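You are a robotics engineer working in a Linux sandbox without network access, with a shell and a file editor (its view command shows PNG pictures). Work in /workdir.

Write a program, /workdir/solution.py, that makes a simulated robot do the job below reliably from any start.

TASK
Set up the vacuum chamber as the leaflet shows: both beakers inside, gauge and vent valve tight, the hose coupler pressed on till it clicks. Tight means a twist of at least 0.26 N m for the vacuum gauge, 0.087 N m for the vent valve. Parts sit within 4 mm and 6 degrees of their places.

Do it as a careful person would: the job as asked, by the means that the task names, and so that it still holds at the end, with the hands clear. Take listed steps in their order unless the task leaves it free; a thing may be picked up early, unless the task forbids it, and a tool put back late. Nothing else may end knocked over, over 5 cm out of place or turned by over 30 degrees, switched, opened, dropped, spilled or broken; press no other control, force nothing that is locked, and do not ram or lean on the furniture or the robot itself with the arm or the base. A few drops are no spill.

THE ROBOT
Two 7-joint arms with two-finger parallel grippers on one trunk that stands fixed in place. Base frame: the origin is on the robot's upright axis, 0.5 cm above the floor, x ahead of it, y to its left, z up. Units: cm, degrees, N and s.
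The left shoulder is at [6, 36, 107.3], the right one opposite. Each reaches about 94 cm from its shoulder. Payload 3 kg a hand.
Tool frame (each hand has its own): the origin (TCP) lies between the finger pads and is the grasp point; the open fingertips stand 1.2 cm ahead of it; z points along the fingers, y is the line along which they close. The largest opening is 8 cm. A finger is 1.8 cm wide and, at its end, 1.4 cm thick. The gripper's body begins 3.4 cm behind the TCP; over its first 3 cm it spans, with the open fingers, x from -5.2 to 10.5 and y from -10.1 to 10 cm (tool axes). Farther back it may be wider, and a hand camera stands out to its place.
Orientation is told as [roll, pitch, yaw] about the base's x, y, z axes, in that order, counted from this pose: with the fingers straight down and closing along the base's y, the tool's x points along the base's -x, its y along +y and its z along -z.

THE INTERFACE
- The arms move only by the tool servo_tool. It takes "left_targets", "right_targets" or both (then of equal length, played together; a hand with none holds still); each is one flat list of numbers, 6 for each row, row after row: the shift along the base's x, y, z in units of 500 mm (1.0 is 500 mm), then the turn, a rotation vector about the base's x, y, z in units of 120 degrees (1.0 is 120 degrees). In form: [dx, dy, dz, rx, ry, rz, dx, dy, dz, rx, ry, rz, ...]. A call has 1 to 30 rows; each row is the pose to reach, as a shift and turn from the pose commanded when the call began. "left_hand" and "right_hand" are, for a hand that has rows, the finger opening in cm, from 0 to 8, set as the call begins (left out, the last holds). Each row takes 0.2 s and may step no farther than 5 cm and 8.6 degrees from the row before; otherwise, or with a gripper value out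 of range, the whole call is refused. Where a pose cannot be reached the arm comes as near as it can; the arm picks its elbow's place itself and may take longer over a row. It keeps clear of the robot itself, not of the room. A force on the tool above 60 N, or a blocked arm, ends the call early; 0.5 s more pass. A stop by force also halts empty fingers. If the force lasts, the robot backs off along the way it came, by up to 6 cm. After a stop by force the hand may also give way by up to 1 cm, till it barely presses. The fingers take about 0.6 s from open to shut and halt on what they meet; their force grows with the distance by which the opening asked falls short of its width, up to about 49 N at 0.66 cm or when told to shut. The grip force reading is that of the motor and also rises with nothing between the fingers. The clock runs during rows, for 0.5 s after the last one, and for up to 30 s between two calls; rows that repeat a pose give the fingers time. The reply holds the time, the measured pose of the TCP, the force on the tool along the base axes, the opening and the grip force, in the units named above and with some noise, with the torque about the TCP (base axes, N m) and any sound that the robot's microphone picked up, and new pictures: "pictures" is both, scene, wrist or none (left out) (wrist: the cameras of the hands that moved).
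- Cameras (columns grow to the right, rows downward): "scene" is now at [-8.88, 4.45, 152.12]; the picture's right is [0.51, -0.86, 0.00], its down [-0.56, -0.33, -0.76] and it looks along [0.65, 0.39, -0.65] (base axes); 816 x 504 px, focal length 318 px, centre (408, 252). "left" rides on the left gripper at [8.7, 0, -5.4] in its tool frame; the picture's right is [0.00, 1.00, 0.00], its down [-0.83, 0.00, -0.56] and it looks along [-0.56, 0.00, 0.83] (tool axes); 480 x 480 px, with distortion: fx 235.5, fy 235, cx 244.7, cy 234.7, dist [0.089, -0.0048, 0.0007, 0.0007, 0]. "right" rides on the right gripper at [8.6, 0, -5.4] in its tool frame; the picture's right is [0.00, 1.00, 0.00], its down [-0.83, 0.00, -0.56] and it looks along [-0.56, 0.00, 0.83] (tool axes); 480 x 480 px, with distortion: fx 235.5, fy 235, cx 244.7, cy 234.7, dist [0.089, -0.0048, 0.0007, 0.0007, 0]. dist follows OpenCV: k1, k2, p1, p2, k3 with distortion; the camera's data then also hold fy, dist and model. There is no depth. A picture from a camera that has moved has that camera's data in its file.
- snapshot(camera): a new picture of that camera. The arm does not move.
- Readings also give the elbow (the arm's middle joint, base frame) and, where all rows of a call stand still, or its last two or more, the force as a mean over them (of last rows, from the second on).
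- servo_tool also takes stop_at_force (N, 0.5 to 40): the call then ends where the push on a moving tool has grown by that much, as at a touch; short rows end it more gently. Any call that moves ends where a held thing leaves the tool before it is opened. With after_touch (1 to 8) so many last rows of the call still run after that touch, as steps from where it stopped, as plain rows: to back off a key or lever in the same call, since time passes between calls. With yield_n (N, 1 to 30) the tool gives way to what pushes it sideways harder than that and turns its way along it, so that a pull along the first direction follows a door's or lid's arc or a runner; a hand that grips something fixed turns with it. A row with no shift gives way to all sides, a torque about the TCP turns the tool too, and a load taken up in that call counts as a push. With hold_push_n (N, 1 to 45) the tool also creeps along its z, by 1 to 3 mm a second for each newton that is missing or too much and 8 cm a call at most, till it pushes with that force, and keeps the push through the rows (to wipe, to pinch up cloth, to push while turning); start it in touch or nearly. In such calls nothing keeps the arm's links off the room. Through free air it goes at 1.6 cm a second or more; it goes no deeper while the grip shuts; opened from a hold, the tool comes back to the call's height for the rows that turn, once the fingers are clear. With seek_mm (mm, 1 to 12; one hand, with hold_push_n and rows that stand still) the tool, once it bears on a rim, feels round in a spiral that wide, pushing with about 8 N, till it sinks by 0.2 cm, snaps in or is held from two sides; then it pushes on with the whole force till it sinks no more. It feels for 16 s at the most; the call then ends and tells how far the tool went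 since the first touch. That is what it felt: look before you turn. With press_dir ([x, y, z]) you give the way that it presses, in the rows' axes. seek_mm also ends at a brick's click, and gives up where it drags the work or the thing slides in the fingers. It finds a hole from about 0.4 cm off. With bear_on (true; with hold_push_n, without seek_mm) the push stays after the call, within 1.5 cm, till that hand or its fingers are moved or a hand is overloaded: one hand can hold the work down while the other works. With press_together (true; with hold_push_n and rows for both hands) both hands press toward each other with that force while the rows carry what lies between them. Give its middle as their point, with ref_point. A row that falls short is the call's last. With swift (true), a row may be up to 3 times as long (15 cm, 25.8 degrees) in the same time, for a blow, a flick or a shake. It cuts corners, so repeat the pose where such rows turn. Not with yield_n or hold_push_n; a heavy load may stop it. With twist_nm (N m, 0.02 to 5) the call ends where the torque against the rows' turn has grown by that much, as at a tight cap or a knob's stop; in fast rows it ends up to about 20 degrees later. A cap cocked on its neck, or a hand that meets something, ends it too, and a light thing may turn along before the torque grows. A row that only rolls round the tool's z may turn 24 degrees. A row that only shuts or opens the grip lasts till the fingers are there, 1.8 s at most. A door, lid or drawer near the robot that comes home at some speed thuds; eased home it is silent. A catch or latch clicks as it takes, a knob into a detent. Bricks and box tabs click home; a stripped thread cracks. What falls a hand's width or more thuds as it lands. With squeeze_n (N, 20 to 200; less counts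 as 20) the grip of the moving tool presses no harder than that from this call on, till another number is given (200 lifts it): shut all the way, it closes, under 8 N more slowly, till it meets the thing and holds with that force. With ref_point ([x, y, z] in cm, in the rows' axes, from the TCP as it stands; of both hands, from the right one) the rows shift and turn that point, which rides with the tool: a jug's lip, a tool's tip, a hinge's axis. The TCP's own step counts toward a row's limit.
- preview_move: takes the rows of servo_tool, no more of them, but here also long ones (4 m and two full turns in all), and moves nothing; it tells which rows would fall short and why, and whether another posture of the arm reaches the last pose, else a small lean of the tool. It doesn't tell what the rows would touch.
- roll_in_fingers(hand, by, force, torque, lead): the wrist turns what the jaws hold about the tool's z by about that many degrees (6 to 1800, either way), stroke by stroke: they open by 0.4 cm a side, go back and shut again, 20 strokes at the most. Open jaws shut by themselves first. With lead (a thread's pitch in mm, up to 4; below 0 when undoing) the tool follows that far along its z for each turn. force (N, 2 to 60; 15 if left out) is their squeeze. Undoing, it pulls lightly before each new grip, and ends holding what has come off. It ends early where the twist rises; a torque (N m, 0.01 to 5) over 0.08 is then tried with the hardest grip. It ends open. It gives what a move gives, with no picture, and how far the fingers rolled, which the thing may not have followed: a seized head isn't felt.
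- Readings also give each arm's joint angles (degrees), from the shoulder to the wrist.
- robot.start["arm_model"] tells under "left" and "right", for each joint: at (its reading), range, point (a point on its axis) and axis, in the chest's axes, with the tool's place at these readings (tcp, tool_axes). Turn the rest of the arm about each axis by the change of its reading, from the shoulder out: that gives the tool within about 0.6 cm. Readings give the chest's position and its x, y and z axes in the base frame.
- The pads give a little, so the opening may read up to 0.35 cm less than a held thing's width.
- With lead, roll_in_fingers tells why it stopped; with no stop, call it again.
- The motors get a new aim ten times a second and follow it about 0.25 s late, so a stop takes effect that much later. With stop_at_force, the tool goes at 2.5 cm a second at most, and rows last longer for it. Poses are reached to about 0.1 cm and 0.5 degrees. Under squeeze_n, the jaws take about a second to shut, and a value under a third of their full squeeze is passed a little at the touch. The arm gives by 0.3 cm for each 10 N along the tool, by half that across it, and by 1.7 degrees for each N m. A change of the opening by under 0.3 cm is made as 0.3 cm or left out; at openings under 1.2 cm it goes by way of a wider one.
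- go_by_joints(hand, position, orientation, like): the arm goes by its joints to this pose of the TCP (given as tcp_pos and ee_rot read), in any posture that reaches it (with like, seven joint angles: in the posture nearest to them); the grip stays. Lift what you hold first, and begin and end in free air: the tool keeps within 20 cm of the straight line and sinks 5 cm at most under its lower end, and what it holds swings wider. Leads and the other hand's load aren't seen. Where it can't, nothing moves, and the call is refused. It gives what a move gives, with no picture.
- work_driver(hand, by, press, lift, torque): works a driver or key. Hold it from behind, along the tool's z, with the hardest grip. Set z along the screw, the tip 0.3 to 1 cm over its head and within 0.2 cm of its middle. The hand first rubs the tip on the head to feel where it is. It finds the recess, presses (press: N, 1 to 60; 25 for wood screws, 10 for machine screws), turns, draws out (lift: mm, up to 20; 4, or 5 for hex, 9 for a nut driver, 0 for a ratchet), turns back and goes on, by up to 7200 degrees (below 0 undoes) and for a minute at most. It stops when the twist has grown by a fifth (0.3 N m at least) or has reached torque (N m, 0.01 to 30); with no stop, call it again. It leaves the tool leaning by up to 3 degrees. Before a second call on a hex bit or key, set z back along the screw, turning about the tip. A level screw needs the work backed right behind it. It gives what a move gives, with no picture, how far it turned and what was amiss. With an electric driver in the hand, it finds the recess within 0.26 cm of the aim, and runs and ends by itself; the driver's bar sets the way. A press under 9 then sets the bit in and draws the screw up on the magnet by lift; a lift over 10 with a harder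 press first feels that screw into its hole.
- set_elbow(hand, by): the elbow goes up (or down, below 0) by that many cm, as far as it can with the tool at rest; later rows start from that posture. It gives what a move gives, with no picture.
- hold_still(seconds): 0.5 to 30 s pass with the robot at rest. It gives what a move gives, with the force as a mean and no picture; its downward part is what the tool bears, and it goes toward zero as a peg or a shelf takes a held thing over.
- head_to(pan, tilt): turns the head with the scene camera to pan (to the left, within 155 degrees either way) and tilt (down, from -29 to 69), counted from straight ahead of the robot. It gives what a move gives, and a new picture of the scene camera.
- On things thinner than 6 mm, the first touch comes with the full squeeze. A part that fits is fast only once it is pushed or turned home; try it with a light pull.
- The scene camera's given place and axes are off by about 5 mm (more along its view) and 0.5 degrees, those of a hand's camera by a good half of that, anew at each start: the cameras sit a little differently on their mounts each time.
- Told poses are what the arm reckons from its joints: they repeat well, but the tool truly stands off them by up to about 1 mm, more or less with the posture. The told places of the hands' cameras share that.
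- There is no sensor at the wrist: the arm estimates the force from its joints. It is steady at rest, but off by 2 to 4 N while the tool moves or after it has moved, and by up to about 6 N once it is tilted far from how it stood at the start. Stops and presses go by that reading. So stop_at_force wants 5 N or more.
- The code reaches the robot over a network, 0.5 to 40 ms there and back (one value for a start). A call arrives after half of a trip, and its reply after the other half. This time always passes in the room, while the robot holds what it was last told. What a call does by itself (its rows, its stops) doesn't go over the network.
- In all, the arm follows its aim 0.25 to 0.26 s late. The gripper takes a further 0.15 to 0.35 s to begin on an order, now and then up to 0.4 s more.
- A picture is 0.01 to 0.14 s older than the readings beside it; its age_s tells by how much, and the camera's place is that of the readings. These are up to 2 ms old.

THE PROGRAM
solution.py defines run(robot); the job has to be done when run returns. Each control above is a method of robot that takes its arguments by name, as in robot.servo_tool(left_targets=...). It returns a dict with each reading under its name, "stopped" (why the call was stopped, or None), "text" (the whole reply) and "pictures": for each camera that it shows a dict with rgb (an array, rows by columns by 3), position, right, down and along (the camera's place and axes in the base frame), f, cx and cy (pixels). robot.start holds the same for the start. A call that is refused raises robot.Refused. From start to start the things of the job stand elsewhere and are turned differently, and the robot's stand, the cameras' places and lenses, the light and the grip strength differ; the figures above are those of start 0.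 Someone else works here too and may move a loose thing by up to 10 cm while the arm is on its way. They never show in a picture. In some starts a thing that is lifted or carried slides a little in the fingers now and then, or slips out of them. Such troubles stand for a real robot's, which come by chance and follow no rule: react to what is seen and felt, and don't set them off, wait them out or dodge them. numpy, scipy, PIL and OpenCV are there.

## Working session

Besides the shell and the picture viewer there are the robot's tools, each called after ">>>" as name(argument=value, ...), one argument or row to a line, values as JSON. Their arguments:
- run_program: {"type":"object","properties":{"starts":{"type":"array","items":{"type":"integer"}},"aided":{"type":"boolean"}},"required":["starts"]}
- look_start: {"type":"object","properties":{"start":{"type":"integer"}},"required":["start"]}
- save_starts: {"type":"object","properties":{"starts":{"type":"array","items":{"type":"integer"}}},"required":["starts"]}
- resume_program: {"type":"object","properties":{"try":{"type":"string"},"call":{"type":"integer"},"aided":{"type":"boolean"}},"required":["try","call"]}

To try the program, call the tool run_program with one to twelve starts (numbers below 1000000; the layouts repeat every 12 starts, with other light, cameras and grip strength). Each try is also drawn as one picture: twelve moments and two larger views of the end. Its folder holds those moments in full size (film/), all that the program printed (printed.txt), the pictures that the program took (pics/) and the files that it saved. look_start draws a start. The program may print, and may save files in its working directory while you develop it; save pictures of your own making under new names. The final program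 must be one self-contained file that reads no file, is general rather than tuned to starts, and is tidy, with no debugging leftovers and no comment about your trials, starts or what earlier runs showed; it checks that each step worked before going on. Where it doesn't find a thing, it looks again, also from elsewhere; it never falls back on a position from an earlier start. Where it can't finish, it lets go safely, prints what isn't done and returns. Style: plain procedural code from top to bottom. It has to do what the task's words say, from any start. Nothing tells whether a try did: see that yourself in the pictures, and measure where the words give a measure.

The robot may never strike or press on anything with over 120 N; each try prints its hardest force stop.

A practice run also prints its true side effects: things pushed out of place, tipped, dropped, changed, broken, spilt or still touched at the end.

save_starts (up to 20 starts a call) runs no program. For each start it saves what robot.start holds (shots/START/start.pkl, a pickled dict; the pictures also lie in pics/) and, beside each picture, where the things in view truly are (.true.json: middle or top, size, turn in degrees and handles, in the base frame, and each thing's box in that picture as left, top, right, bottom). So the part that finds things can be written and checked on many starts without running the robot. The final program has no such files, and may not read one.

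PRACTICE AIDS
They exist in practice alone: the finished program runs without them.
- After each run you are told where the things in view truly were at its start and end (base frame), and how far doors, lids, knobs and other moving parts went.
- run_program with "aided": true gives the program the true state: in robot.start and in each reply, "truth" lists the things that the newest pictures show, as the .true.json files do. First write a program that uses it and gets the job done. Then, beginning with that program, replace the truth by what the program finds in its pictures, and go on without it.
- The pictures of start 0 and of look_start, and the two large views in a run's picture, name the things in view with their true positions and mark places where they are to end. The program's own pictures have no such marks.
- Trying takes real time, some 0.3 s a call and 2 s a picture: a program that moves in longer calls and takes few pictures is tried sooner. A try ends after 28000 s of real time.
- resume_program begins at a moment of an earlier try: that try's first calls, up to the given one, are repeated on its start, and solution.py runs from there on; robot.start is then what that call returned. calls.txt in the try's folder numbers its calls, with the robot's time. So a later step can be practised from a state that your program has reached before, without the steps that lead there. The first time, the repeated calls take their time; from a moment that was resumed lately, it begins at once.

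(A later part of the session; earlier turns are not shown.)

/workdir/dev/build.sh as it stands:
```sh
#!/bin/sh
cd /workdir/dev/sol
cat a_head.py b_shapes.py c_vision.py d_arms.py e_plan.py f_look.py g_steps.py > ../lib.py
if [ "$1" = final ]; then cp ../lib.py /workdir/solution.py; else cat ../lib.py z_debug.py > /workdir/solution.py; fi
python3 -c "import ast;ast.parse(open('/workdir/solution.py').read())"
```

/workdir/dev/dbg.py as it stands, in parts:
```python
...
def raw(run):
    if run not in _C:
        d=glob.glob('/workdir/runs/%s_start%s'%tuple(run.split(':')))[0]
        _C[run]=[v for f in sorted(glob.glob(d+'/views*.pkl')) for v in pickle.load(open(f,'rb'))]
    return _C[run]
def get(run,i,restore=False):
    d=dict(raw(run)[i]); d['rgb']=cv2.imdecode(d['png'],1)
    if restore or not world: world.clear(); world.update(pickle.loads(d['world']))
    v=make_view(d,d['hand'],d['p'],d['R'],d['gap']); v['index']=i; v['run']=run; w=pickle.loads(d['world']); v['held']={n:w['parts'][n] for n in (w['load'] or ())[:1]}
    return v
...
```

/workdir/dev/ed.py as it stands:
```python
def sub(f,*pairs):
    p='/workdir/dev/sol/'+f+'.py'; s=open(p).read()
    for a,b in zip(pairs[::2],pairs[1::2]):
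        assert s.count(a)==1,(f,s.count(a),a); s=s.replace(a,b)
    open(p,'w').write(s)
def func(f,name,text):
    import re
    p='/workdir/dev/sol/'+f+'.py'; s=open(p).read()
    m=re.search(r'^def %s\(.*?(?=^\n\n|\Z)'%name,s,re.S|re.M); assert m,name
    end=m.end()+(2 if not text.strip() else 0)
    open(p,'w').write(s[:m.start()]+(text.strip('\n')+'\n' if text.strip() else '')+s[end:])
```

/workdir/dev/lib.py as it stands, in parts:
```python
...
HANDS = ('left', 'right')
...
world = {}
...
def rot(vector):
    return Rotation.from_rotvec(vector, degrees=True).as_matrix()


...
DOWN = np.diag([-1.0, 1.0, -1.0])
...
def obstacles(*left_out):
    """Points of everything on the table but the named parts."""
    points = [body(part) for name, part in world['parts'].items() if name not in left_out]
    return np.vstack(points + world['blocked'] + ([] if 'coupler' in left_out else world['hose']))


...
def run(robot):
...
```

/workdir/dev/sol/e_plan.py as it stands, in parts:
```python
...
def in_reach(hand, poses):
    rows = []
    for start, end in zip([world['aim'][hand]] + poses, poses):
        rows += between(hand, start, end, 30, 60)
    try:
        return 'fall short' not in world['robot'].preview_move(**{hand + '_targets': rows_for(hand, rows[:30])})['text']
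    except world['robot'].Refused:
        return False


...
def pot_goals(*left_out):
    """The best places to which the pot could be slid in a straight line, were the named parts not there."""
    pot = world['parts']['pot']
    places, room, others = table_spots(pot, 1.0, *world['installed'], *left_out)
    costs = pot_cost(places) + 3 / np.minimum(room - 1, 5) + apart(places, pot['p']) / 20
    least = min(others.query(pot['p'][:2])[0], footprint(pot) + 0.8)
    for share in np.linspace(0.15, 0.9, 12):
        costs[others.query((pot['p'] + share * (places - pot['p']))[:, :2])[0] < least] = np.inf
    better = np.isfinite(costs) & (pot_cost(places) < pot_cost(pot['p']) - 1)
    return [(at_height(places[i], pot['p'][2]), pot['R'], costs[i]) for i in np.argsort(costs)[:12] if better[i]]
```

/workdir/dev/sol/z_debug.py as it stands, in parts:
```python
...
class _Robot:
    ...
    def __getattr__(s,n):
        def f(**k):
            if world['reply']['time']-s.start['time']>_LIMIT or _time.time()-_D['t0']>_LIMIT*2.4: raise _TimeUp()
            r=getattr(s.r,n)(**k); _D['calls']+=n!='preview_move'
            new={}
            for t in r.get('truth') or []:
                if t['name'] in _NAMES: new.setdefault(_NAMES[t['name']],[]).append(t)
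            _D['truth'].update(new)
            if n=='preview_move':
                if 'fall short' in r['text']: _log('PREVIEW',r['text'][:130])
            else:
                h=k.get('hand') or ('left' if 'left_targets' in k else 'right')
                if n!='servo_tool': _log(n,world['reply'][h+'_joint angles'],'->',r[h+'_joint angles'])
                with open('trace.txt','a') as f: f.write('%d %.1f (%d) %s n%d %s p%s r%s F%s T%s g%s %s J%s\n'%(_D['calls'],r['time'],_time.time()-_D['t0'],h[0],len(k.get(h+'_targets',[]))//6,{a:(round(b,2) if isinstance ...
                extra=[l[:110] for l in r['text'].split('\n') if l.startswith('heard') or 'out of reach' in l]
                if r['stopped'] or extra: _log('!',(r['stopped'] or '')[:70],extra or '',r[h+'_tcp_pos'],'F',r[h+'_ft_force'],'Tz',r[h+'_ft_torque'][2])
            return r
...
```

>>> run_program(
  starts=[77,84,85,86,87,88,90,91,92,93,94,95],
  aided=true,
)

```text
start 77: the program ran to its end; ended at 0 s after 0 calls; force stops 0; side effects: none; picture: runs/022_start77/film.png
truly, at the start (base frame, cm): vacuum pot middle [86.5, 2.0, 79.3], turned -77.0 degrees; cup carrier middle [65.3, 15.0, 78.6], turned -97.0 degrees; silicone beaker middle [60.4, 28.9, 78.1], turned -101.0 degrees; silicone beaker middle [82.1, 18.1, 78.1], turned 33.0 degrees; rim gasket middle [60.8, 45.4, 74.9], turned 76.0 degrees; chamber lid middle [65.4, -11.2, 77.1], turned -92.0 degrees; vacuum gauge middle [54.5, -24.5, 75.2], turned 148.0 degrees; vent valve middle [57.6, -45.6, 75.6], turned 16.0 degrees; hose coupler middle [66.0, -41.8, 78.1], turned -96.0 degrees; fittings holder middle [66.2, -35.0, 75.9], turned -96.0 degrees
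truly, at the end (base frame, cm): vacuum pot middle [86.5, 2.0, 79.3], turned -77.0 degrees; cup carrier middle [65.3, 15.0, 78.6], turned -97.0 degrees; silicone beaker middle [60.4, 28.9, 78.1], turned -101.0 degrees; silicone beaker middle [82.1, 18.1, 78.1], turned 33.0 degrees; rim gasket middle [60.8, 45.4, 74.9], turned 76.0 degrees; chamber lid middle [65.4, -11.2, 77.1], turned -92.0 degrees; vacuum gauge middle [54.5, -24.5, 75.2], turned 148.0 degrees; vent valve middle [57.6, -45.6, 75.6], turned 16.0 degrees; hose coupler middle [66.0, -41.8, 78.1], turned -96.0 degrees; fittings holder middle [66.2, -35.0, 75.9], turned -96.0 degrees
e 292, in vstack
    return _nx.concatenate(arrs, 0, dtype=dtype, casting=casting)
           ~~~~~~~~~~~~~~~^^^^^^^^^^^^^^^^^^^^^^^^^^^^^^^^^^^^^^^
ValueError: need at least one array to concatenate

cpu 0 s, real 0 s, 0 pictures

start 84: the program ran to its end; ended at 0 s after 0 calls; force stops 0; side effects: none; picture: runs/022_start84/film.png
truly, at the start (base frame, cm): vacuum pot middle [78.8, 37.1, 78.7], turned 113.0 degrees; cup carrier middle [56.3, 40.8, 78.0], turned 91.0 degrees; silicone beaker middle [67.0, 54.8, 77.5], turned -79.0 degrees; silicone beaker middle [75.3, 60.6, 77.5], turned 159.0 degrees; rim gasket middle [52.8, 68.3, 74.3], turned 10.0 degrees; chamber lid middle [65.8, 10.9, 76.5], turned -72.0 degrees; vacuum gauge middle [60.4, -15.2, 74.6], turned -43.0 degrees; vent valve middle [59.1, -5.9, 75.0], turned -41.0 degrees; hose coupler middle [72.4, -17.8, 77.5], turned -85.0 degrees; fittings holder middle [71.2, -11.1, 75.3], turned -85.0 degrees
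truly, at the end (base frame, cm): vacuum pot middle [78.8, 37.1, 78.7], turned 113.0 degrees; cup carrier middle [56.3, 40.8, 78.0], turned 91.0 degrees; silicone beaker middle [67.0, 54.8, 77.5], turned -79.0 degrees; silicone beaker middle [75.3, 60.6, 77.5], turned 159.0 degrees; rim gasket middle [52.8, 68.3, 74.3], turned 10.0 degrees; chamber lid middle [65.8, 10.9, 76.5], turned -72.0 degrees; vacuum gauge middle [60.4, -15.2, 74.6], turned -43.0 degrees; vent valve middle [59.1, -5.9, 75.0], turned -41.0 degrees; hose coupler middle [72.4, -17.8, 77.5], turned -85.0 degrees; fittings holder middle [71.2, -11.1, 75.3], turned -85.0 degrees
e 292, in vstack
    return _nx.concatenate(arrs, 0, dtype=dtype, casting=casting)
           ~~~~~~~~~~~~~~~^^^^^^^^^^^^^^^^^^^^^^^^^^^^^^^^^^^^^^^
ValueError: need at least one array to concatenate

cpu 0 s, real 0 s, 0 pictures

start 85: the program ran to its end; ended at 0 s after 0 calls; force stops 0; side effects: none; picture: runs/022_start85/film.png
truly, at the start (base frame, cm): vacuum pot middle [87.6, 8.5, 78.7], turned -82.0 degrees; cup carrier middle [64.9, 11.3, 78.0], turned 13.0 degrees; silicone beaker middle [74.2, 27.2, 77.5], turned -54.0 degrees; silicone beaker middle [81.8, 44.0, 77.5], turned 178.0 degrees; rim gasket middle [65.8, 42.9, 74.3], turned -78.0 degrees; chamber lid middle [70.3, -8.5, 76.5], turned -83.0 degrees; vacuum gauge middle [77.9, -39.8, 74.6], turned -21.0 degrees; vent valve middle [65.9, -24.5, 75.0], turned 81.0 degrees; hose coupler middle [76.5, -34.2, 77.5], turned -87.0 degrees; fittings holder middle [75.6, -27.4, 75.3], turned -87.0 degrees
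truly, at the end (base frame, cm): vacuum pot middle [87.6, 8.5, 78.7], turned -82.0 degrees; cup carrier middle [64.9, 11.3, 78.0], turned 13.0 degrees; silicone beaker middle [74.2, 27.2, 77.5], turned -54.0 degrees; silicone beaker middle [81.8, 44.0, 77.5], turned 178.0 degrees; rim gasket middle [65.8, 42.9, 74.3], turned -78.0 degrees; chamber lid middle [70.3, -8.5, 76.5], turned -83.0 degrees; vacuum gauge middle [77.9, -39.8, 74.6], turned -21.0 degrees; vent valve middle [65.9, -24.5, 75.0], turned 81.0 degrees; hose coupler middle [76.5, -34.2, 77.5], turned -87.0 degrees; fittings holder middle [75.6, -27.4, 75.3], turned -87.0 degrees
e 292, in vstack
    return _nx.concatenate(arrs, 0, dtype=dtype, casting=casting)
           ~~~~~~~~~~~~~~~^^^^^^^^^^^^^^^^^^^^^^^^^^^^^^^^^^^^^^^
ValueError: need at least one array to concatenate

cpu 0 s, real 0 s, 0 pictures

start 86: the program ran to its end; ended at 0 s after 0 calls; force stops 0; side effects: none; picture: runs/022_start86/film.png
truly, at the start (base frame, cm): vacuum pot middle [86.8, 5.8, 79.6], turned -93.0 degrees; cup carrier middle [61.1, 15.4, 78.9], turned -173.0 degrees; silicone beaker middle [78.5, 22.0, 78.4], turned -22.0 degrees; silicone beaker middle [69.7, 35.7, 78.4], turned 14.0 degrees; rim gasket middle [65.7, 50.4, 75.2], turned 99.0 degrees; chamber lid middle [70.1, -10.8, 77.4], turned -79.0 degrees; vacuum gauge middle [66.0, -28.0, 75.5], turned 12.0 degrees; vent valve middle [79.0, -47.4, 75.9], turned 80.0 degrees; hose coupler middle [78.1, -36.4, 78.4], turned -71.0 degrees; fittings holder middle [75.7, -30.1, 76.2], turned -73.0 degrees
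truly, at the end (base frame, cm): vacuum pot middle [86.8, 5.8, 79.6], turned -93.0 degrees; cup carrier middle [61.1, 15.4, 78.9], turned -173.0 degrees; silicone beaker middle [78.5, 22.0, 78.4], turned -22.0 degrees; silicone beaker middle [69.7, 35.7, 78.4], turned 14.0 degrees; rim gasket middle [65.7, 50.4, 75.2], turned 99.0 degrees; chamber lid middle [70.1, -10.8, 77.4], turned -79.0 degrees; vacuum gauge middle [66.0, -28.0, 75.5], turned 12.0 degrees; vent valve middle [79.0, -47.4, 75.9], turned 80.0 degrees; hose coupler middle [78.1, -36.4, 78.4], turned -71.0 degrees; fittings holder middle [75.7, -30.1, 76.2], turned -73.0 degrees
e 292, in vstack
    return _nx.concatenate(arrs, 0, dtype=dtype, casting=casting)
           ~~~~~~~~~~~~~~~^^^^^^^^^^^^^^^^^^^^^^^^^^^^^^^^^^^^^^^
ValueError: need at least one array to concatenate

cpu 0 s, real 0 s, 0 pictures

start 87: the program ran to its end; ended at 0 s after 0 calls; force stops 0; side effects: none; picture: runs/022_start87/film.png
truly, at the start (base frame, cm): vacuum pot middle [85.7, 3.6, 78.5], turned -84.0 degrees; cup carrier middle [63.2, 20.4, 77.8], turned 90.0 degrees; silicone beaker middle [85.2, 38.6, 77.3], turned 4.0 degrees; silicone beaker middle [81.5, 21.6, 77.3], turned -98.0 degrees; rim gasket middle [57.1, 45.8, 74.1], turned 85.0 degrees; chamber lid middle [67.0, -8.8, 76.3], turned -81.0 degrees; vacuum gauge middle [65.5, -26.3, 74.4], turned 155.0 degrees; vent valve middle [69.7, -44.4, 74.8], turned -66.0 degrees; hose coupler middle [74.8, -38.5, 77.3], turned -77.0 degrees; fittings holder middle [72.7, -32.0, 75.1], turned -77.0 degrees
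truly, at the end (base frame, cm): vacuum pot middle [85.7, 3.6, 78.5], turned -84.0 degrees; cup carrier middle [63.2, 20.4, 77.8], turned 90.0 degrees; silicone beaker middle [85.2, 38.6, 77.3], turned 4.0 degrees; silicone beaker middle [81.5, 21.6, 77.3], turned -98.0 degrees; rim gasket middle [57.1, 45.8, 74.1], turned 85.0 degrees; chamber lid middle [67.0, -8.8, 76.3], turned -81.0 degrees; vacuum gauge middle [65.5, -26.3, 74.4], turned 155.0 degrees; vent valve middle [69.7, -44.4, 74.8], turned -66.0 degrees; hose coupler middle [74.8, -38.5, 77.3], turned -77.0 degrees; fittings holder middle [72.7, -32.0, 75.1], turned -77.0 degrees
e 292, in vstack
    return _nx.concatenate(arrs, 0, dtype=dtype, casting=casting)
           ~~~~~~~~~~~~~~~^^^^^^^^^^^^^^^^^^^^^^^^^^^^^^^^^^^^^^^
ValueError: need at least one array to concatenate

cpu 0 s, real 0 s, 0 pictures

start 88: the program ran to its end; ended at 0 s after 0 calls; force stops 0; side effects: none; picture: runs/022_start88/film.png
truly, at the start (base frame, cm): vacuum pot middle [83.3, 18.9, 79.5], turned -173.0 degrees; cup carrier middle [63.6, 21.4, 78.7], turned -85.0 degrees; silicone beaker middle [69.9, 7.7, 78.2], turned 150.0 degrees; silicone beaker middle [82.5, 36.1, 78.2], turned 42.0 degrees; rim gasket middle [62.8, 46.3, 75.0], turned -79.0 degrees; chamber lid middle [72.2, -8.7, 77.2], turned -80.0 degrees; vacuum gauge middle [61.8, -34.9, 75.3], turned 113.0 degrees; vent valve middle [68.1, -44.6, 75.7], turned -169.0 degrees; hose coupler middle [68.7, -38.9, 78.2], turned -86.0 degrees; fittings holder middle [67.7, -32.1, 76.0], turned -86.0 degrees
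truly, at the end (base frame, cm): vacuum pot middle [83.3, 18.9, 79.5], turned -173.0 degrees; cup carrier middle [63.6, 21.4, 78.7], turned -85.0 degrees; silicone beaker middle [69.9, 7.7, 78.2], turned 150.0 degrees; silicone beaker middle [82.5, 36.1, 78.2], turned 42.0 degrees; rim gasket middle [62.8, 46.3, 75.0], turned -79.0 degrees; chamber lid middle [72.2, -8.7, 77.2], turned -80.0 degrees; vacuum gauge middle [61.8, -34.9, 75.3], turned 113.0 degrees; vent valve middle [68.1, -44.6, 75.7], turned -169.0 degrees; hose coupler middle [68.7, -38.9, 78.2], turned -86.0 degrees; fittings holder middle [67.7, -32.1, 76.0], turned -86.0 degrees
e 292, in vstack
    return _nx.concatenate(arrs, 0, dtype=dtype, casting=casting)
           ~~~~~~~~~~~~~~~^^^^^^^^^^^^^^^^^^^^^^^^^^^^^^^^^^^^^^^
ValueError: need at least one array to concatenate

cpu 0 s, real 0 s, 0 pictures

start 90: the program ran to its end; ended at 0 s after 0 calls; force stops 0; side effects: none; picture: runs/022_start90/film.png
truly, at the start (base frame, cm): vacuum pot middle [86.4, -1.4, 79.3], turned -98.0 degrees; cup carrier middle [65.8, 22.8, 78.5], turned -100.0 degrees; silicone beaker middle [71.6, 4.9, 78.1], turned 20.0 degrees; silicone beaker middle [84.7, 18.3, 78.1], turned 56.0 degrees; rim gasket middle [72.3, 44.4, 74.8], turned 1.0 degrees; chamber lid middle [64.8, -10.6, 77.0], turned -88.0 degrees; vacuum gauge middle [62.2, -37.0, 75.1], turned -154.0 degrees; vent valve middle [55.9, -29.5, 75.5], turned -126.0 degrees; hose coupler middle [67.6, -42.6, 78.0], turned -88.0 degrees; fittings holder middle [66.8, -35.8, 75.8], turned -88.0 degrees
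truly, at the end (base frame, cm): vacuum pot middle [86.4, -1.4, 79.3], turned -98.0 degrees; cup carrier middle [65.8, 22.8, 78.5], turned -100.0 degrees; silicone beaker middle [71.6, 4.9, 78.1], turned 20.0 degrees; silicone beaker middle [84.7, 18.3, 78.1], turned 56.0 degrees; rim gasket middle [72.3, 44.4, 74.8], turned 1.0 degrees; chamber lid middle [64.8, -10.6, 77.0], turned -88.0 degrees; vacuum gauge middle [62.2, -37.0, 75.1], turned -154.0 degrees; vent valve middle [55.9, -29.5, 75.5], turned -126.0 degrees; hose coupler middle [67.6, -42.6, 78.0], turned -88.0 degrees; fittings holder middle [66.8, -35.8, 75.8], turned -88.0 degrees
e 292, in vstack
    return _nx.concatenate(arrs, 0, dtype=dtype, casting=casting)
           ~~~~~~~~~~~~~~~^^^^^^^^^^^^^^^^^^^^^^^^^^^^^^^^^^^^^^^
ValueError: need at least one array to concatenate

cpu 0 s, real 0 s, 0 pictures

start 91: the program ran to its end; ended at 0 s after 0 calls; force stops 0; side effects: none; picture: runs/022_start91/film.png
truly, at the start (base frame, cm): vacuum pot middle [84.3, 12.5, 79.6], turned 1.0 degrees; cup carrier middle [62.2, 13.6, 78.8], turned 163.0 degrees; silicone beaker middle [82.9, 27.7, 78.3], turned -54.0 degrees; silicone beaker middle [81.4, 48.7, 78.3], turned -37.0 degrees; rim gasket middle [62.5, 40.2, 75.1], turned -77.0 degrees; chamber lid middle [67.0, -13.6, 77.3], turned -84.0 degrees; vacuum gauge middle [71.3, -47.6, 75.4], turned -154.0 degrees; vent valve middle [63.1, -32.9, 75.8], turned 66.0 degrees; hose coupler middle [71.8, -39.8, 78.3], turned -89.0 degrees; fittings holder middle [71.2, -33.0, 76.1], turned -89.0 degrees
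truly, at the end (base frame, cm): vacuum pot middle [84.3, 12.5, 79.6], turned 1.0 degrees; cup carrier middle [62.2, 13.6, 78.8], turned 163.0 degrees; silicone beaker middle [82.9, 27.7, 78.3], turned -54.0 degrees; silicone beaker middle [81.4, 48.7, 78.3], turned -37.0 degrees; rim gasket middle [62.5, 40.2, 75.1], turned -77.0 degrees; chamber lid middle [67.0, -13.6, 77.3], turned -84.0 degrees; vacuum gauge middle [71.3, -47.6, 75.4], turned -154.0 degrees; vent valve middle [63.1, -32.9, 75.8], turned 66.0 degrees; hose coupler middle [71.8, -39.8, 78.3], turned -89.0 degrees; fittings holder middle [71.2, -33.0, 76.1], turned -89.0 degrees
e 292, in vstack
    return _nx.concatenate(arrs, 0, dtype=dtype, casting=casting)
           ~~~~~~~~~~~~~~~^^^^^^^^^^^^^^^^^^^^^^^^^^^^^^^^^^^^^^^
ValueError: need at least one array to concatenate

cpu 0 s, real 0 s, 0 pictures

start 92: the program ran to its end; ended at 0 s after 0 calls; force stops 0; side effects: none; picture: runs/022_start92/film.png
truly, at the start (base frame, cm): vacuum pot middle [85.1, 28.2, 78.5], turned 14.0 degrees; cup carrier middle [63.6, 29.9, 77.8], turned -96.0 degrees; silicone beaker middle [89.3, 46.3, 77.3], turned -96.0 degrees; silicone beaker middle [81.4, 49.7, 77.3], turned -174.0 degrees; rim gasket middle [64.3, 55.9, 74.1], turned 109.0 degrees; chamber lid middle [75.0, 2.5, 76.3], turned -84.0 degrees; vacuum gauge middle [58.1, -22.6, 74.4], turned 4.0 degrees; vent valve middle [60.2, -14.1, 74.8], turned 29.0 degrees; hose coupler middle [70.9, -27.4, 77.3], turned -88.0 degrees
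truly, at the end (base frame, cm): vacuum pot middle [85.1, 28.2, 78.5], turned 14.0 degrees; cup carrier middle [63.6, 29.9, 77.8], turned -96.0 degrees; silicone beaker middle [89.3, 46.3, 77.3], turned -96.0 degrees; silicone beaker middle [81.4, 49.7, 77.3], turned -174.0 degrees; rim gasket middle [64.3, 55.9, 74.1], turned 109.0 degrees; chamber lid middle [75.0, 2.5, 76.3], turned -84.0 degrees; vacuum gauge middle [58.1, -22.6, 74.4], turned 4.0 degrees; vent valve middle [60.2, -14.1, 74.8], turned 29.0 degrees; hose coupler middle [70.9, -27.4, 77.3], turned -88.0 degrees
e 292, in vstack
    return _nx.concatenate(arrs, 0, dtype=dtype, casting=casting)
           ~~~~~~~~~~~~~~~^^^^^^^^^^^^^^^^^^^^^^^^^^^^^^^^^^^^^^^
ValueError: need at least one array to concatenate

cpu 0 s, real 0 s, 0 pictures

start 93: the program ran to its end; ended at 0 s after 0 calls; force stops 0; side effects: none; picture: runs/022_start93/film.png
truly, at the start (base frame, cm): vacuum pot middle [84.6, -2.1, 78.3], turned -87.0 degrees; cup carrier middle [64.8, 15.4, 77.6], turned -98.0 degrees; silicone beaker middle [62.3, 1.0, 77.1], turned 105.0 degrees; silicone beaker middle [81.7, 14.1, 77.1], turned 118.0 degrees; rim gasket middle [79.9, 36.5, 73.9], turned 97.0 degrees; chamber lid middle [61.6, -17.1, 76.1], turned -94.0 degrees; vacuum gauge middle [53.4, -32.2, 74.2], turned -14.0 degrees; vent valve middle [61.7, -54.4, 74.6], turned 85.0 degrees; hose coupler middle [59.7, -47.6, 77.1], turned -100.0 degrees; fittings holder middle [60.3, -40.8, 74.9], turned -100.0 degrees
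truly, at the end (base frame, cm): vacuum pot middle [84.6, -2.1, 78.3], turned -87.0 degrees; cup carrier middle [64.8, 15.4, 77.6], turned -98.0 degrees; silicone beaker middle [62.3, 1.0, 77.1], turned 105.0 degrees; silicone beaker middle [81.7, 14.1, 77.1], turned 118.0 degrees; rim gasket middle [79.9, 36.5, 73.9], turned 97.0 degrees; chamber lid middle [61.6, -17.1, 76.1], turned -94.0 degrees; vacuum gauge middle [53.4, -32.2, 74.2], turned -14.0 degrees; vent valve middle [61.7, -54.4, 74.6], turned 85.0 degrees; hose coupler middle [59.7, -47.6, 77.1], turned -100.0 degrees; fittings holder middle [60.3, -40.8, 74.9], turned -100.0 degrees
e 292, in vstack
    return _nx.concatenate(arrs, 0, dtype=dtype, casting=casting)
           ~~~~~~~~~~~~~~~^^^^^^^^^^^^^^^^^^^^^^^^^^^^^^^^^^^^^^^
ValueError: need at least one array to concatenate

cpu 0 s, real 0 s, 0 pictures

start 94: the program ran to its end; ended at 0 s after 0 calls; force stops 0; side effects: none; picture: runs/022_start94/film.png
truly, at the start (base frame, cm): vacuum pot middle [79.3, 33.1, 79.7], turned -49.0 degrees; cup carrier middle [54.9, 41.7, 79.0], turned -74.0 degrees; silicone beaker middle [68.0, 49.1, 78.5], turned -55.0 degrees; silicone beaker middle [81.3, 50.6, 78.5], turned -15.0 degrees; rim gasket middle [55.2, 69.8, 75.3], turned 62.0 degrees; chamber lid middle [62.7, 8.5, 77.5], turned -77.0 degrees; vacuum gauge middle [81.1, 15.3, 75.6], turned -159.0 degrees; vent valve middle [73.3, -21.1, 76.0], turned 172.0 degrees; hose coupler middle [71.3, -16.4, 78.5], turned -78.0 degrees; fittings holder middle [69.3, -9.9, 76.3], turned -78.0 degrees
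truly, at the end (base frame, cm): vacuum pot middle [79.3, 33.1, 79.7], turned -49.0 degrees; cup carrier middle [54.9, 41.7, 79.0], turned -74.0 degrees; silicone beaker middle [68.0, 49.1, 78.5], turned -55.0 degrees; silicone beaker middle [81.3, 50.6, 78.5], turned -15.0 degrees; rim gasket middle [55.2, 69.8, 75.3], turned 62.0 degrees; chamber lid middle [62.7, 8.5, 77.5], turned -77.0 degrees; vacuum gauge middle [81.1, 15.3, 75.6], turned -159.0 degrees; vent valve middle [73.3, -21.1, 76.0], turned 172.0 degrees; hose coupler middle [71.3, -16.4, 78.5], turned -78.0 degrees; fittings holder middle [69.3, -9.9, 76.3], turned -78.0 degrees
e 292, in vstack
    return _nx.concatenate(arrs, 0, dtype=dtype, casting=casting)
           ~~~~~~~~~~~~~~~^^^^^^^^^^^^^^^^^^^^^^^^^^^^^^^^^^^^^^^
ValueError: need at least one array to concatenate

cpu 0 s, real 0 s, 0 pictures

start 95: the program ran to its end; ended at 0 s after 0 calls; force stops 0; side effects: none; picture: runs/022_start95/film.png
truly, at the start (base frame, cm): vacuum pot middle [85.6, 8.5, 80.0], turned 179.0 degrees; cup carrier middle [60.6, 22.8, 79.3], turned 80.0 degrees; silicone beaker middle [84.0, 55.3, 78.8], turned -88.0 degrees; silicone beaker middle [83.6, 26.3, 78.8], turned -115.0 degrees; rim gasket middle [61.4, 53.7, 75.6], turned 115.0 degrees; chamber lid middle [64.4, -2.5, 77.8], turned -86.0 degrees; vacuum gauge middle [75.2, -41.3, 75.9], turned -124.0 degrees; vent valve middle [58.5, -29.0, 76.3], turned -48.0 degrees; hose coupler middle [68.5, -37.1, 78.8], turned -82.0 degrees; fittings holder middle [67.0, -30.4, 76.6], turned -82.0 degrees
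truly, at the end (base frame, cm): vacuum pot middle [85.6, 8.5, 80.0], turned 179.0 degrees; cup carrier middle [60.6, 22.8, 79.3], turned 80.0 degrees; silicone beaker middle [84.0, 55.3, 78.8], turned -88.0 degrees; silicone beaker middle [83.6, 26.3, 78.8], turned -115.0 degrees; rim gasket middle [61.4, 53.7, 75.6], turned 115.0 degrees; chamber lid middle [64.4, -2.5, 77.8], turned -86.0 degrees; vacuum gauge middle [75.2, -41.3, 75.9], turned -124.0 degrees; vent valve middle [58.5, -29.0, 76.3], turned -48.0 degrees; hose coupler middle [68.5, -37.1, 78.8], turned -82.0 degrees; fittings holder middle [67.0, -30.4, 76.6], turned -82.0 degrees
e 292, in vstack
    return _nx.concatenate(arrs, 0, dtype=dtype, casting=casting)
           ~~~~~~~~~~~~~~~^^^^^^^^^^^^^^^^^^^^^^^^^^^^^^^^^^^^^^^
ValueError: need at least one array to concatenate

cpu 0 s, real 0 s, 0 pictures
```

```bash
cd /workdir/dev && python3 - <<'E'
from ed import *
sub('d_arms',"""    return np.vstack(points + world['blocked'] + ([] if 'coupler' in left_out else world['hose']))""",
"""    hose = [] if 'coupler' in left_out else world['hose']
    return np.vstack([np.empty((0, 3)), *points, *hose, *world['blocked']])""")
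E
./build.sh
cat > smoke.py <<'E'
# fake robot: ideal arm, pictures from a saved run (nearest pose); runs till it diverges
from dbg import *
import traceback
run_='021:74'; V=raw(run_)
class R:
    class Refused(Exception): pass
    def __init__(s):
        s.P={'left':(np.array([47.8,46,104.4]),DOWN),'right':(np.array([40.8,-4.8,107.4]),DOWN)}; s.g={'left':8,'right':8}; s.n=0; s.k=0; s.start=s.rep()
    def rep(s):
        r=dict(stopped=None,text='',time=0,pictures={})
        for h in HANDS:
            r.update({h+'_tcp_pos':s.P[h][0],h+'_ee_rot':Rotation.from_matrix(s.P[h][1]@DOWN.T).as_euler('xyz',degrees=True),h+'_ft_force':[0,0,0],h+'_ft_torque':[0,0,0],h+'_finger_gap':s.g[h],h+'_joint angles':[0]*7})
        return r
    def preview_move(s,**k): return dict(text='')
    def servo_tool(s,**k):
        s.n+=1
        if s.n>120: raise KeyboardInterrupt
        h='left' if 'left_targets' in k else 'right'; t=np.array(k[h+'_targets'][-6:])
        s.P[h]=(s.P[h][0]+50*t[:3],rot(120*t[3:])@s.P[h][1]); s.g[h]=max(k.get(h+'_hand',s.g[h]),1.8); r=s.rep()
        if k.get('pictures'):
            d=dict(V[min(s.k,len(V)-1)]); s.k+=1; d['rgb']=cv2.imdecode(d['png'],1); r['pictures'][h]=d
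        return r
try: run(R())
except KeyboardInterrupt: print('ok',list(world['parts']),world['installed'])
E
python3 smoke.py
```

```text
Trying again: the fingers did not close on the pot
Trying again: the fingers did not close on the pot
ok ['gasket', 'carrier', 'pot', 'holder', 'lid', 'first beaker', 'second beaker', 'coupler', 'gauge', 'valve'] []
```

>>> run_program(
  starts=[77,84,85,86,87,88,90,91,92,93,94,95],
  aided=true,
)

```text
start 77: the program ran to its end; ended at 1432 s after 626 calls; force stops 0; side effects: none; picture: runs/023_start77/film.png
truly, at the start (base frame, cm): vacuum pot middle [86.5, 2.0, 79.3], turned -77.0 degrees; cup carrier middle [65.3, 15.0, 78.6], turned -97.0 degrees; silicone beaker middle [60.4, 28.9, 78.1], turned -101.0 degrees; silicone beaker middle [82.1, 18.1, 78.1], turned 33.0 degrees; rim gasket middle [60.8, 45.4, 74.9], turned 76.0 degrees; chamber lid middle [65.4, -11.2, 77.1], turned -92.0 degrees; vacuum gauge middle [54.5, -24.5, 75.2], turned 148.0 degrees; vent valve middle [57.6, -45.6, 75.6], turned 16.0 degrees; hose coupler middle [66.0, -41.8, 78.1], turned -96.0 degrees; fittings holder middle [66.2, -35.0, 75.9], turned -96.0 degrees
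truly, at the end (base frame, cm): vacuum pot middle [66.3, 11.3, 79.3], turned -76.0 degrees; cup carrier middle [66.4, 11.2, 79.1], turned 93.0 degrees; silicone beaker middle [66.8, 6.6, 79.1], turned -72.0 degrees; silicone beaker middle [66.3, 15.7, 79.1], turned 91.0 degrees; rim gasket middle [66.2, 11.3, 84.4], turned 75.0 degrees; chamber lid middle [66.3, 11.5, 87.6], turned -88.0 degrees; vacuum gauge middle [66.3, 11.5, 91.1], turned 74.0 degrees; vent valve middle [66.0, 17.4, 89.8], turned 77.0 degrees; hose coupler middle [65.2, -38.0, 77.0], turned -16.0 degrees
Trying again: the coupler slipped out of the fingers
Trying again: the coupler has moved
Trying again: the coupler has moved
Trying again: the coupler has moved
Trying again: the coupler has moved
Trying again: the coupler has moved
Trying again: the fingers met something beside the coupler
Trying again: the fingers met something beside the coupler
Trying again: the fingers met something beside the coupler
Trying again: the fingers met something beside the coupler
Stopped: the fingers met something beside the coupler. Not done: coupler
cpu 57 s, real 1534 s, 119 pictures

start 84: the program ran to its end; ended at 1097 s after 484 calls; force stops 0; side effects: none; picture: runs/023_start84/film.png
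truly, at the start (base frame, cm): vacuum pot middle [78.8, 37.1, 78.7], turned 113.0 degrees; cup carrier middle [56.3, 40.8, 78.0], turned 91.0 degrees; silicone beaker middle [67.0, 54.8, 77.5], turned -79.0 degrees; silicone beaker middle [75.3, 60.6, 77.5], turned 159.0 degrees; rim gasket middle [52.8, 68.3, 74.3], turned 10.0 degrees; chamber lid middle [65.8, 10.9, 76.5], turned -72.0 degrees; vacuum gauge middle [60.4, -15.2, 74.6], turned -43.0 degrees; vent valve middle [59.1, -5.9, 75.0], turned -41.0 degrees; hose coupler middle [72.4, -17.8, 77.5], turned -85.0 degrees; fittings holder middle [71.2, -11.1, 75.3], turned -85.0 degrees
truly, at the end (base frame, cm): vacuum pot middle [61.1, 33.2, 78.7], turned 113.0 degrees; cup carrier middle [61.3, 33.2, 78.5], turned 90.0 degrees; silicone beaker middle [61.4, 28.5, 78.5], turned -79.0 degrees; silicone beaker middle [61.4, 37.8, 78.5], turned 159.0 degrees; rim gasket middle [61.2, 33.2, 83.8], turned 10.0 degrees; chamber lid middle [61.3, 33.3, 87.0], turned -91.0 degrees; vacuum gauge middle [61.3, 33.3, 90.4], turned -31.0 degrees; vent valve middle [61.3, 39.3, 89.2], turned 88.0 degrees; hose coupler middle [61.8, 27.2, 90.2], turned -96.0 degrees
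The chamber is set up.
cpu 54 s, real 1412 s, 87 pictures

start 85: the program ran to its end; ended at 1270 s after 568 calls; force stops 0; side effects: none; picture: runs/023_start85/film.png
truly, at the start (base frame, cm): vacuum pot middle [87.6, 8.5, 78.7], turned -82.0 degrees; cup carrier middle [64.9, 11.3, 78.0], turned 13.0 degrees; silicone beaker middle [74.2, 27.2, 77.5], turned -54.0 degrees; silicone beaker middle [81.8, 44.0, 77.5], turned 178.0 degrees; rim gasket middle [65.8, 42.9, 74.3], turned -78.0 degrees; chamber lid middle [70.3, -8.5, 76.5], turned -83.0 degrees; vacuum gauge middle [77.9, -39.8, 74.6], turned -21.0 degrees; vent valve middle [65.9, -24.5, 75.0], turned 81.0 degrees; hose coupler middle [76.5, -34.2, 77.5], turned -87.0 degrees; fittings holder middle [75.6, -27.4, 75.3], turned -87.0 degrees
truly, at the end (base frame, cm): vacuum pot middle [67.3, 13.1, 78.7], turned -80.0 degrees; cup carrier middle [67.4, 13.1, 78.5], turned -88.0 degrees; silicone beaker middle [67.7, 8.5, 78.5], turned -39.0 degrees; silicone beaker middle [67.3, 17.6, 78.5], turned 115.0 degrees; rim gasket middle [67.2, 13.2, 83.8], turned -78.0 degrees; chamber lid middle [67.1, 13.3, 87.0], turned -88.0 degrees; vacuum gauge middle [67.1, 13.3, 90.4], turned 75.0 degrees; vent valve middle [66.9, 19.3, 89.2], turned 82.0 degrees; hose coupler middle [67.9, 7.0, 90.2], turned -119.0 degrees
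Trying again: the carrier slipped out of the fingers
Trying again: the first beaker slipped out of the fingers
Trying again: the gauge slipped out of the fingers
The chamber is set up.
cpu 63 s, real 1544 s, 102 pictures

start 86: the program ran to its end; ended at 1126 s after 512 calls; force stops 0; side effects: none; picture: runs/023_start86/film.png
truly, at the start (base frame, cm): vacuum pot middle [86.8, 5.8, 79.6], turned -93.0 degrees; cup carrier middle [61.1, 15.4, 78.9], turned -173.0 degrees; silicone beaker middle [78.5, 22.0, 78.4], turned -22.0 degrees; silicone beaker middle [69.7, 35.7, 78.4], turned 14.0 degrees; rim gasket middle [65.7, 50.4, 75.2], turned 99.0 degrees; chamber lid middle [70.1, -10.8, 77.4], turned -79.0 degrees; vacuum gauge middle [66.0, -28.0, 75.5], turned 12.0 degrees; vent valve middle [79.0, -47.4, 75.9], turned 80.0 degrees; hose coupler middle [78.1, -36.4, 78.4], turned -71.0 degrees; fittings holder middle [75.7, -30.1, 76.2], turned -73.0 degrees
truly, at the end (base frame, cm): vacuum pot middle [67.0, 10.9, 79.6], turned -97.0 degrees; cup carrier middle [66.9, 10.9, 79.4], turned 90.0 degrees; silicone beaker middle [67.0, 15.4, 79.4], turned 8.0 degrees; silicone beaker middle [67.0, 6.3, 79.4], turned 14.0 degrees; rim gasket middle [67.0, 10.9, 84.7], turned 100.0 degrees; chamber lid middle [67.0, 11.0, 87.9], turned -90.0 degrees; vacuum gauge middle [67.0, 11.0, 91.3], turned -30.0 degrees; vent valve middle [66.9, 17.0, 90.1], turned 150.0 degrees; hose coupler middle [67.6, 5.2, 91.1], turned -72.0 degrees
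The chamber is set up.
cpu 52 s, real 1327 s, 92 pictures

start 87: the program ran to its end; ended at 1189 s after 524 calls; force stops 0; side effects: none; picture: runs/023_start87/film.png
truly, at the start (base frame, cm): vacuum pot middle [85.7, 3.6, 78.5], turned -84.0 degrees; cup carrier middle [63.2, 20.4, 77.8], turned 90.0 degrees; silicone beaker middle [85.2, 38.6, 77.3], turned 4.0 degrees; silicone beaker middle [81.5, 21.6, 77.3], turned -98.0 degrees; rim gasket middle [57.1, 45.8, 74.1], turned 85.0 degrees; chamber lid middle [67.0, -8.8, 76.3], turned -81.0 degrees; vacuum gauge middle [65.5, -26.3, 74.4], turned 155.0 degrees; vent valve middle [69.7, -44.4, 74.8], turned -66.0 degrees; hose coupler middle [74.8, -38.5, 77.3], turned -77.0 degrees; fittings holder middle [72.7, -32.0, 75.1], turned -77.0 degrees
truly, at the end (base frame, cm): vacuum pot middle [64.3, 13.1, 78.5], turned -83.0 degrees; cup carrier middle [64.5, 13.1, 78.3], turned 91.0 degrees; silicone beaker middle [64.8, 8.4, 78.3], turned -70.0 degrees; silicone beaker middle [64.6, 17.6, 78.3], turned -83.0 degrees; rim gasket middle [64.3, 13.2, 83.6], turned 81.0 degrees; chamber lid middle [64.3, 13.3, 86.8], turned -92.0 degrees; vacuum gauge middle [64.3, 13.3, 90.3], turned -154.0 degrees; vent valve middle [64.5, 19.3, 89.0], turned 96.0 degrees; hose coupler middle [64.6, 7.5, 90.0], turned -61.0 degrees
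The chamber is set up.
cpu 53 s, real 1436 s, 96 pictures

start 88: the program ran to its end; ended at 1225 s after 541 calls; force stops 0; side effects: none; picture: runs/023_start88/film.png
truly, at the start (base frame, cm): vacuum pot middle [83.3, 18.9, 79.5], turned -173.0 degrees; cup carrier middle [63.6, 21.4, 78.7], turned -85.0 degrees; silicone beaker middle [69.9, 7.7, 78.2], turned 150.0 degrees; silicone beaker middle [82.5, 36.1, 78.2], turned 42.0 degrees; rim gasket middle [62.8, 46.3, 75.0], turned -79.0 degrees; chamber lid middle [72.2, -8.7, 77.2], turned -80.0 degrees; vacuum gauge middle [61.8, -34.9, 75.3], turned 113.0 degrees; vent valve middle [68.1, -44.6, 75.7], turned -169.0 degrees; hose coupler middle [68.7, -38.9, 78.2], turned -86.0 degrees; fittings holder middle [67.7, -32.1, 76.0], turned -86.0 degrees
truly, at the end (base frame, cm): vacuum pot middle [64.0, 21.1, 79.5], turned -171.0 degrees; cup carrier middle [64.3, 21.0, 79.2], turned -88.0 degrees; silicone beaker middle [64.4, 16.5, 79.2], turned 135.0 degrees; silicone beaker middle [64.0, 25.6, 79.2], turned -3.0 degrees; rim gasket middle [64.1, 21.1, 84.5], turned -79.0 degrees; chamber lid middle [64.2, 21.2, 87.7], turned -89.0 degrees; vacuum gauge middle [64.2, 21.2, 91.2], turned 89.0 degrees; vent valve middle [64.1, 27.2, 89.9], turned 166.0 degrees; hose coupler middle [64.8, 15.5, 90.9], turned -57.0 degrees
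Trying again: the valve has moved
The chamber is set up.
cpu 56 s, real 1464 s, 96 pictures

start 90: the program ran to its end; ended at 1380 s after 617 calls; force stops 0; side effects: none; picture: runs/023_start90/film.png
truly, at the start (base frame, cm): vacuum pot middle [86.4, -1.4, 79.3], turned -98.0 degrees; cup carrier middle [65.8, 22.8, 78.5], turned -100.0 degrees; silicone beaker middle [71.6, 4.9, 78.1], turned 20.0 degrees; silicone beaker middle [84.7, 18.3, 78.1], turned 56.0 degrees; rim gasket middle [72.3, 44.4, 74.8], turned 1.0 degrees; chamber lid middle [64.8, -10.6, 77.0], turned -88.0 degrees; vacuum gauge middle [62.2, -37.0, 75.1], turned -154.0 degrees; vent valve middle [55.9, -29.5, 75.5], turned -126.0 degrees; hose coupler middle [67.6, -42.6, 78.0], turned -88.0 degrees; fittings holder middle [66.8, -35.8, 75.8], turned -88.0 degrees
truly, at the end (base frame, cm): vacuum pot middle [66.7, 10.7, 79.3], turned -96.0 degrees; cup carrier middle [66.7, 10.7, 79.0], turned -92.0 degrees; silicone beaker middle [66.7, 6.0, 79.1], turned 4.0 degrees; silicone beaker middle [67.0, 15.2, 79.1], turned 98.0 degrees; rim gasket middle [66.6, 10.7, 84.3], turned -3.0 degrees; chamber lid middle [66.5, 10.8, 87.5], turned -94.0 degrees; vacuum gauge middle [66.5, 10.8, 91.0], turned -32.0 degrees; vent valve middle [59.0, 17.9, 76.4], turned -151.0 degrees; hose coupler middle [67.6, -42.6, 78.0], turned -88.0 degrees
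Trying again: the gauge slipped out of the fingers
Trying again: the valve slipped out of the fingers
Trying again: the valve slipped out of the fingers
Trying again: there is no way to take the valve
Trying again: there is no way to take the valve
Stopped: there is no way to take the valve. Not done: valve, coupler
cpu 65 s, real 1384 s, 126 pictures

start 91: the program ran to its end; ended at 1164 s after 513 calls; force stops 0; side effects: none; picture: runs/023_start91/film.png
truly, at the start (base frame, cm): vacuum pot middle [84.3, 12.5, 79.6], turned 1.0 degrees; cup carrier middle [62.2, 13.6, 78.8], turned 163.0 degrees; silicone beaker middle [82.9, 27.7, 78.3], turned -54.0 degrees; silicone beaker middle [81.4, 48.7, 78.3], turned -37.0 degrees; rim gasket middle [62.5, 40.2, 75.1], turned -77.0 degrees; chamber lid middle [67.0, -13.6, 77.3], turned -84.0 degrees; vacuum gauge middle [71.3, -47.6, 75.4], turned -154.0 degrees; vent valve middle [63.1, -32.9, 75.8], turned 66.0 degrees; hose coupler middle [71.8, -39.8, 78.3], turned -89.0 degrees; fittings holder middle [71.2, -33.0, 76.1], turned -89.0 degrees
truly, at the end (base frame, cm): vacuum pot middle [65.8, 8.6, 79.6], turned -5.0 degrees; cup carrier middle [66.0, 8.5, 79.3], turned 87.0 degrees; silicone beaker middle [65.8, 3.9, 79.3], turned -114.0 degrees; silicone beaker middle [66.4, 13.0, 79.3], turned -36.0 degrees; rim gasket middle [65.8, 8.5, 84.6], turned -77.0 degrees; chamber lid middle [65.8, 8.4, 87.8], turned -95.0 degrees; vacuum gauge middle [65.8, 8.4, 91.3], turned -147.0 degrees; vent valve middle [66.3, 14.4, 90.0], turned 80.0 degrees; hose coupler middle [65.8, 2.3, 91.0], turned -105.0 degrees
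The chamber is set up.
cpu 57 s, real 1325 s, 96 pictures

start 92: the program ran to its end; ended at 1137 s after 521 calls; force stops 0; side effects: none; picture: runs/023_start92/film.png
truly, at the start (base frame, cm): vacuum pot middle [85.1, 28.2, 78.5], turned 14.0 degrees; cup carrier middle [63.6, 29.9, 77.8], turned -96.0 degrees; silicone beaker middle [89.3, 46.3, 77.3], turned -96.0 degrees; silicone beaker middle [81.4, 49.7, 77.3], turned -174.0 degrees; rim gasket middle [64.3, 55.9, 74.1], turned 109.0 degrees; chamber lid middle [75.0, 2.5, 76.3], turned -84.0 degrees; vacuum gauge middle [58.1, -22.6, 74.4], turned 4.0 degrees; vent valve middle [60.2, -14.1, 74.8], turned 29.0 degrees; hose coupler middle [70.9, -27.4, 77.3], turned -88.0 degrees
truly, at the end (base frame, cm): vacuum pot middle [66.2, 22.1, 78.5], turned 14.0 degrees; cup carrier middle [66.3, 22.1, 78.3], turned -90.0 degrees; silicone beaker middle [66.3, 26.8, 78.3], turned -156.0 degrees; silicone beaker middle [66.4, 17.6, 78.3], turned 141.0 degrees; rim gasket middle [66.3, 22.1, 83.6], turned 107.0 degrees; chamber lid middle [66.2, 22.2, 86.8], turned -91.0 degrees; vacuum gauge middle [66.2, 22.2, 90.3], turned 179.0 degrees; vent valve middle [66.2, 28.2, 89.0], turned 90.0 degrees; hose coupler middle [66.7, 16.2, 90.0], turned -88.0 degrees
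The chamber is set up.
cpu 55 s, real 1368 s, 91 pictures

start 93: the program ran to its end; ended at 1197 s after 538 calls; force stops 0; side effects: none; picture: runs/023_start93/film.png
truly, at the start (base frame, cm): vacuum pot middle [84.6, -2.1, 78.3], turned -87.0 degrees; cup carrier middle [64.8, 15.4, 77.6], turned -98.0 degrees; silicone beaker middle [62.3, 1.0, 77.1], turned 105.0 degrees; silicone beaker middle [81.7, 14.1, 77.1], turned 118.0 degrees; rim gasket middle [79.9, 36.5, 73.9], turned 97.0 degrees; chamber lid middle [61.6, -17.1, 76.1], turned -94.0 degrees; vacuum gauge middle [53.4, -32.2, 74.2], turned -14.0 degrees; vent valve middle [61.7, -54.4, 74.6], turned 85.0 degrees; hose coupler middle [59.7, -47.6, 77.1], turned -100.0 degrees; fittings holder middle [60.3, -40.8, 74.9], turned -100.0 degrees
truly, at the end (base frame, cm): vacuum pot middle [67.5, 14.0, 78.3], turned -91.0 degrees; cup carrier middle [67.6, 14.1, 78.1], turned -93.0 degrees; silicone beaker middle [67.4, 9.5, 78.1], turned 133.0 degrees; silicone beaker middle [67.8, 18.8, 78.1], turned 114.0 degrees; rim gasket middle [67.5, 14.0, 83.4], turned 97.0 degrees; chamber lid middle [67.4, 14.1, 86.6], turned -93.0 degrees; vacuum gauge middle [67.4, 14.1, 90.0], turned -166.0 degrees; vent valve middle [67.8, 20.1, 88.8], turned 153.0 degrees; hose coupler middle [67.5, 7.7, 89.8], turned -134.0 degrees; fittings holder middle [60.3, -40.8, 74.9], turned -100.0 degrees
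The chamber is set up.
cpu 51 s, real 1371 s, 97 pictures

start 94: the program ran to its end; ended at 1186 s after 536 calls; force stops 0; side effects: none; picture: runs/023_start94/film.png
truly, at the start (base frame, cm): vacuum pot middle [79.3, 33.1, 79.7], turned -49.0 degrees; cup carrier middle [54.9, 41.7, 79.0], turned -74.0 degrees; silicone beaker middle [68.0, 49.1, 78.5], turned -55.0 degrees; silicone beaker middle [81.3, 50.6, 78.5], turned -15.0 degrees; rim gasket middle [55.2, 69.8, 75.3], turned 62.0 degrees; chamber lid middle [62.7, 8.5, 77.5], turned -77.0 degrees; vacuum gauge middle [81.1, 15.3, 75.6], turned -159.0 degrees; vent valve middle [73.3, -21.1, 76.0], turned 172.0 degrees; hose coupler middle [71.3, -16.4, 78.5], turned -78.0 degrees; fittings holder middle [69.3, -9.9, 76.3], turned -78.0 degrees
truly, at the end (base frame, cm): vacuum pot middle [60.2, 31.4, 79.7], turned -47.0 degrees; cup carrier middle [60.5, 31.4, 79.5], turned -88.0 degrees; silicone beaker middle [60.6, 26.7, 79.5], turned -52.0 degrees; silicone beaker middle [60.4, 36.0, 79.5], turned -14.0 degrees; rim gasket middle [60.2, 31.5, 84.8], turned 61.0 degrees; chamber lid middle [60.2, 31.6, 88.0], turned -89.0 degrees; vacuum gauge middle [60.2, 31.6, 91.5], turned 29.0 degrees; vent valve middle [60.1, 37.6, 90.2], turned 102.0 degrees; hose coupler middle [60.8, 25.9, 91.2], turned -62.0 degrees
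Trying again: the carrier slipped out of the fingers
The chamber is set up.
cpu 58 s, real 1378 s, 96 pictures

start 95: the program ran to its end; ended at 1040 s after 460 calls; force stops 0; side effects: dg vent on the floor; picture: runs/023_start95/film.png
truly, at the start (base frame, cm): vacuum pot middle [85.6, 8.5, 80.0], turned 179.0 degrees; cup carrier middle [60.6, 22.8, 79.3], turned 80.0 degrees; silicone beaker middle [84.0, 55.3, 78.8], turned -88.0 degrees; silicone beaker middle [83.6, 26.3, 78.8], turned -115.0 degrees; rim gasket middle [61.4, 53.7, 75.6], turned 115.0 degrees; chamber lid middle [64.4, -2.5, 77.8], turned -86.0 degrees; vacuum gauge middle [75.2, -41.3, 75.9], turned -124.0 degrees; vent valve middle [58.5, -29.0, 76.3], turned -48.0 degrees; hose coupler middle [68.5, -37.1, 78.8], turned -82.0 degrees; fittings holder middle [67.0, -30.4, 76.6], turned -82.0 degrees
truly, at the end (base frame, cm): vacuum pot middle [65.0, 19.0, 80.0], turned 177.0 degrees; cup carrier middle [65.3, 19.0, 79.8], turned 90.0 degrees; silicone beaker middle [65.5, 14.4, 79.8], turned 145.0 degrees; silicone beaker middle [65.5, 23.6, 79.8], turned -71.0 degrees; rim gasket middle [65.1, 19.0, 85.1], turned 113.0 degrees; chamber lid middle [65.2, 19.1, 88.3], turned -90.0 degrees; vacuum gauge middle [65.2, 19.1, 91.7], turned 74.0 degrees; vent valve middle [12.5, 19.0, 5.7], turned 173.0 degrees; hose coupler middle [68.5, -37.1, 78.8], turned -82.0 degrees; fittings holder middle [67.0, -30.4, 76.6], turned -82.0 degrees
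Trying again: the carrier slipped out of the fingers
Trying again: the second beaker slipped out of the fingers
Trying again: the valve slipped out of the fingers
^^^^^^^^^
  File "solution.py", line 1688, in w
    if after: _log(n,'->',after(r,*a,**k))
                          ~~~~~^^^^^^^^^^
TypeError: <lambda>() got an unexpected keyword argument 'perched'

cpu 61 s, real 1174 s, 99 pictures
```

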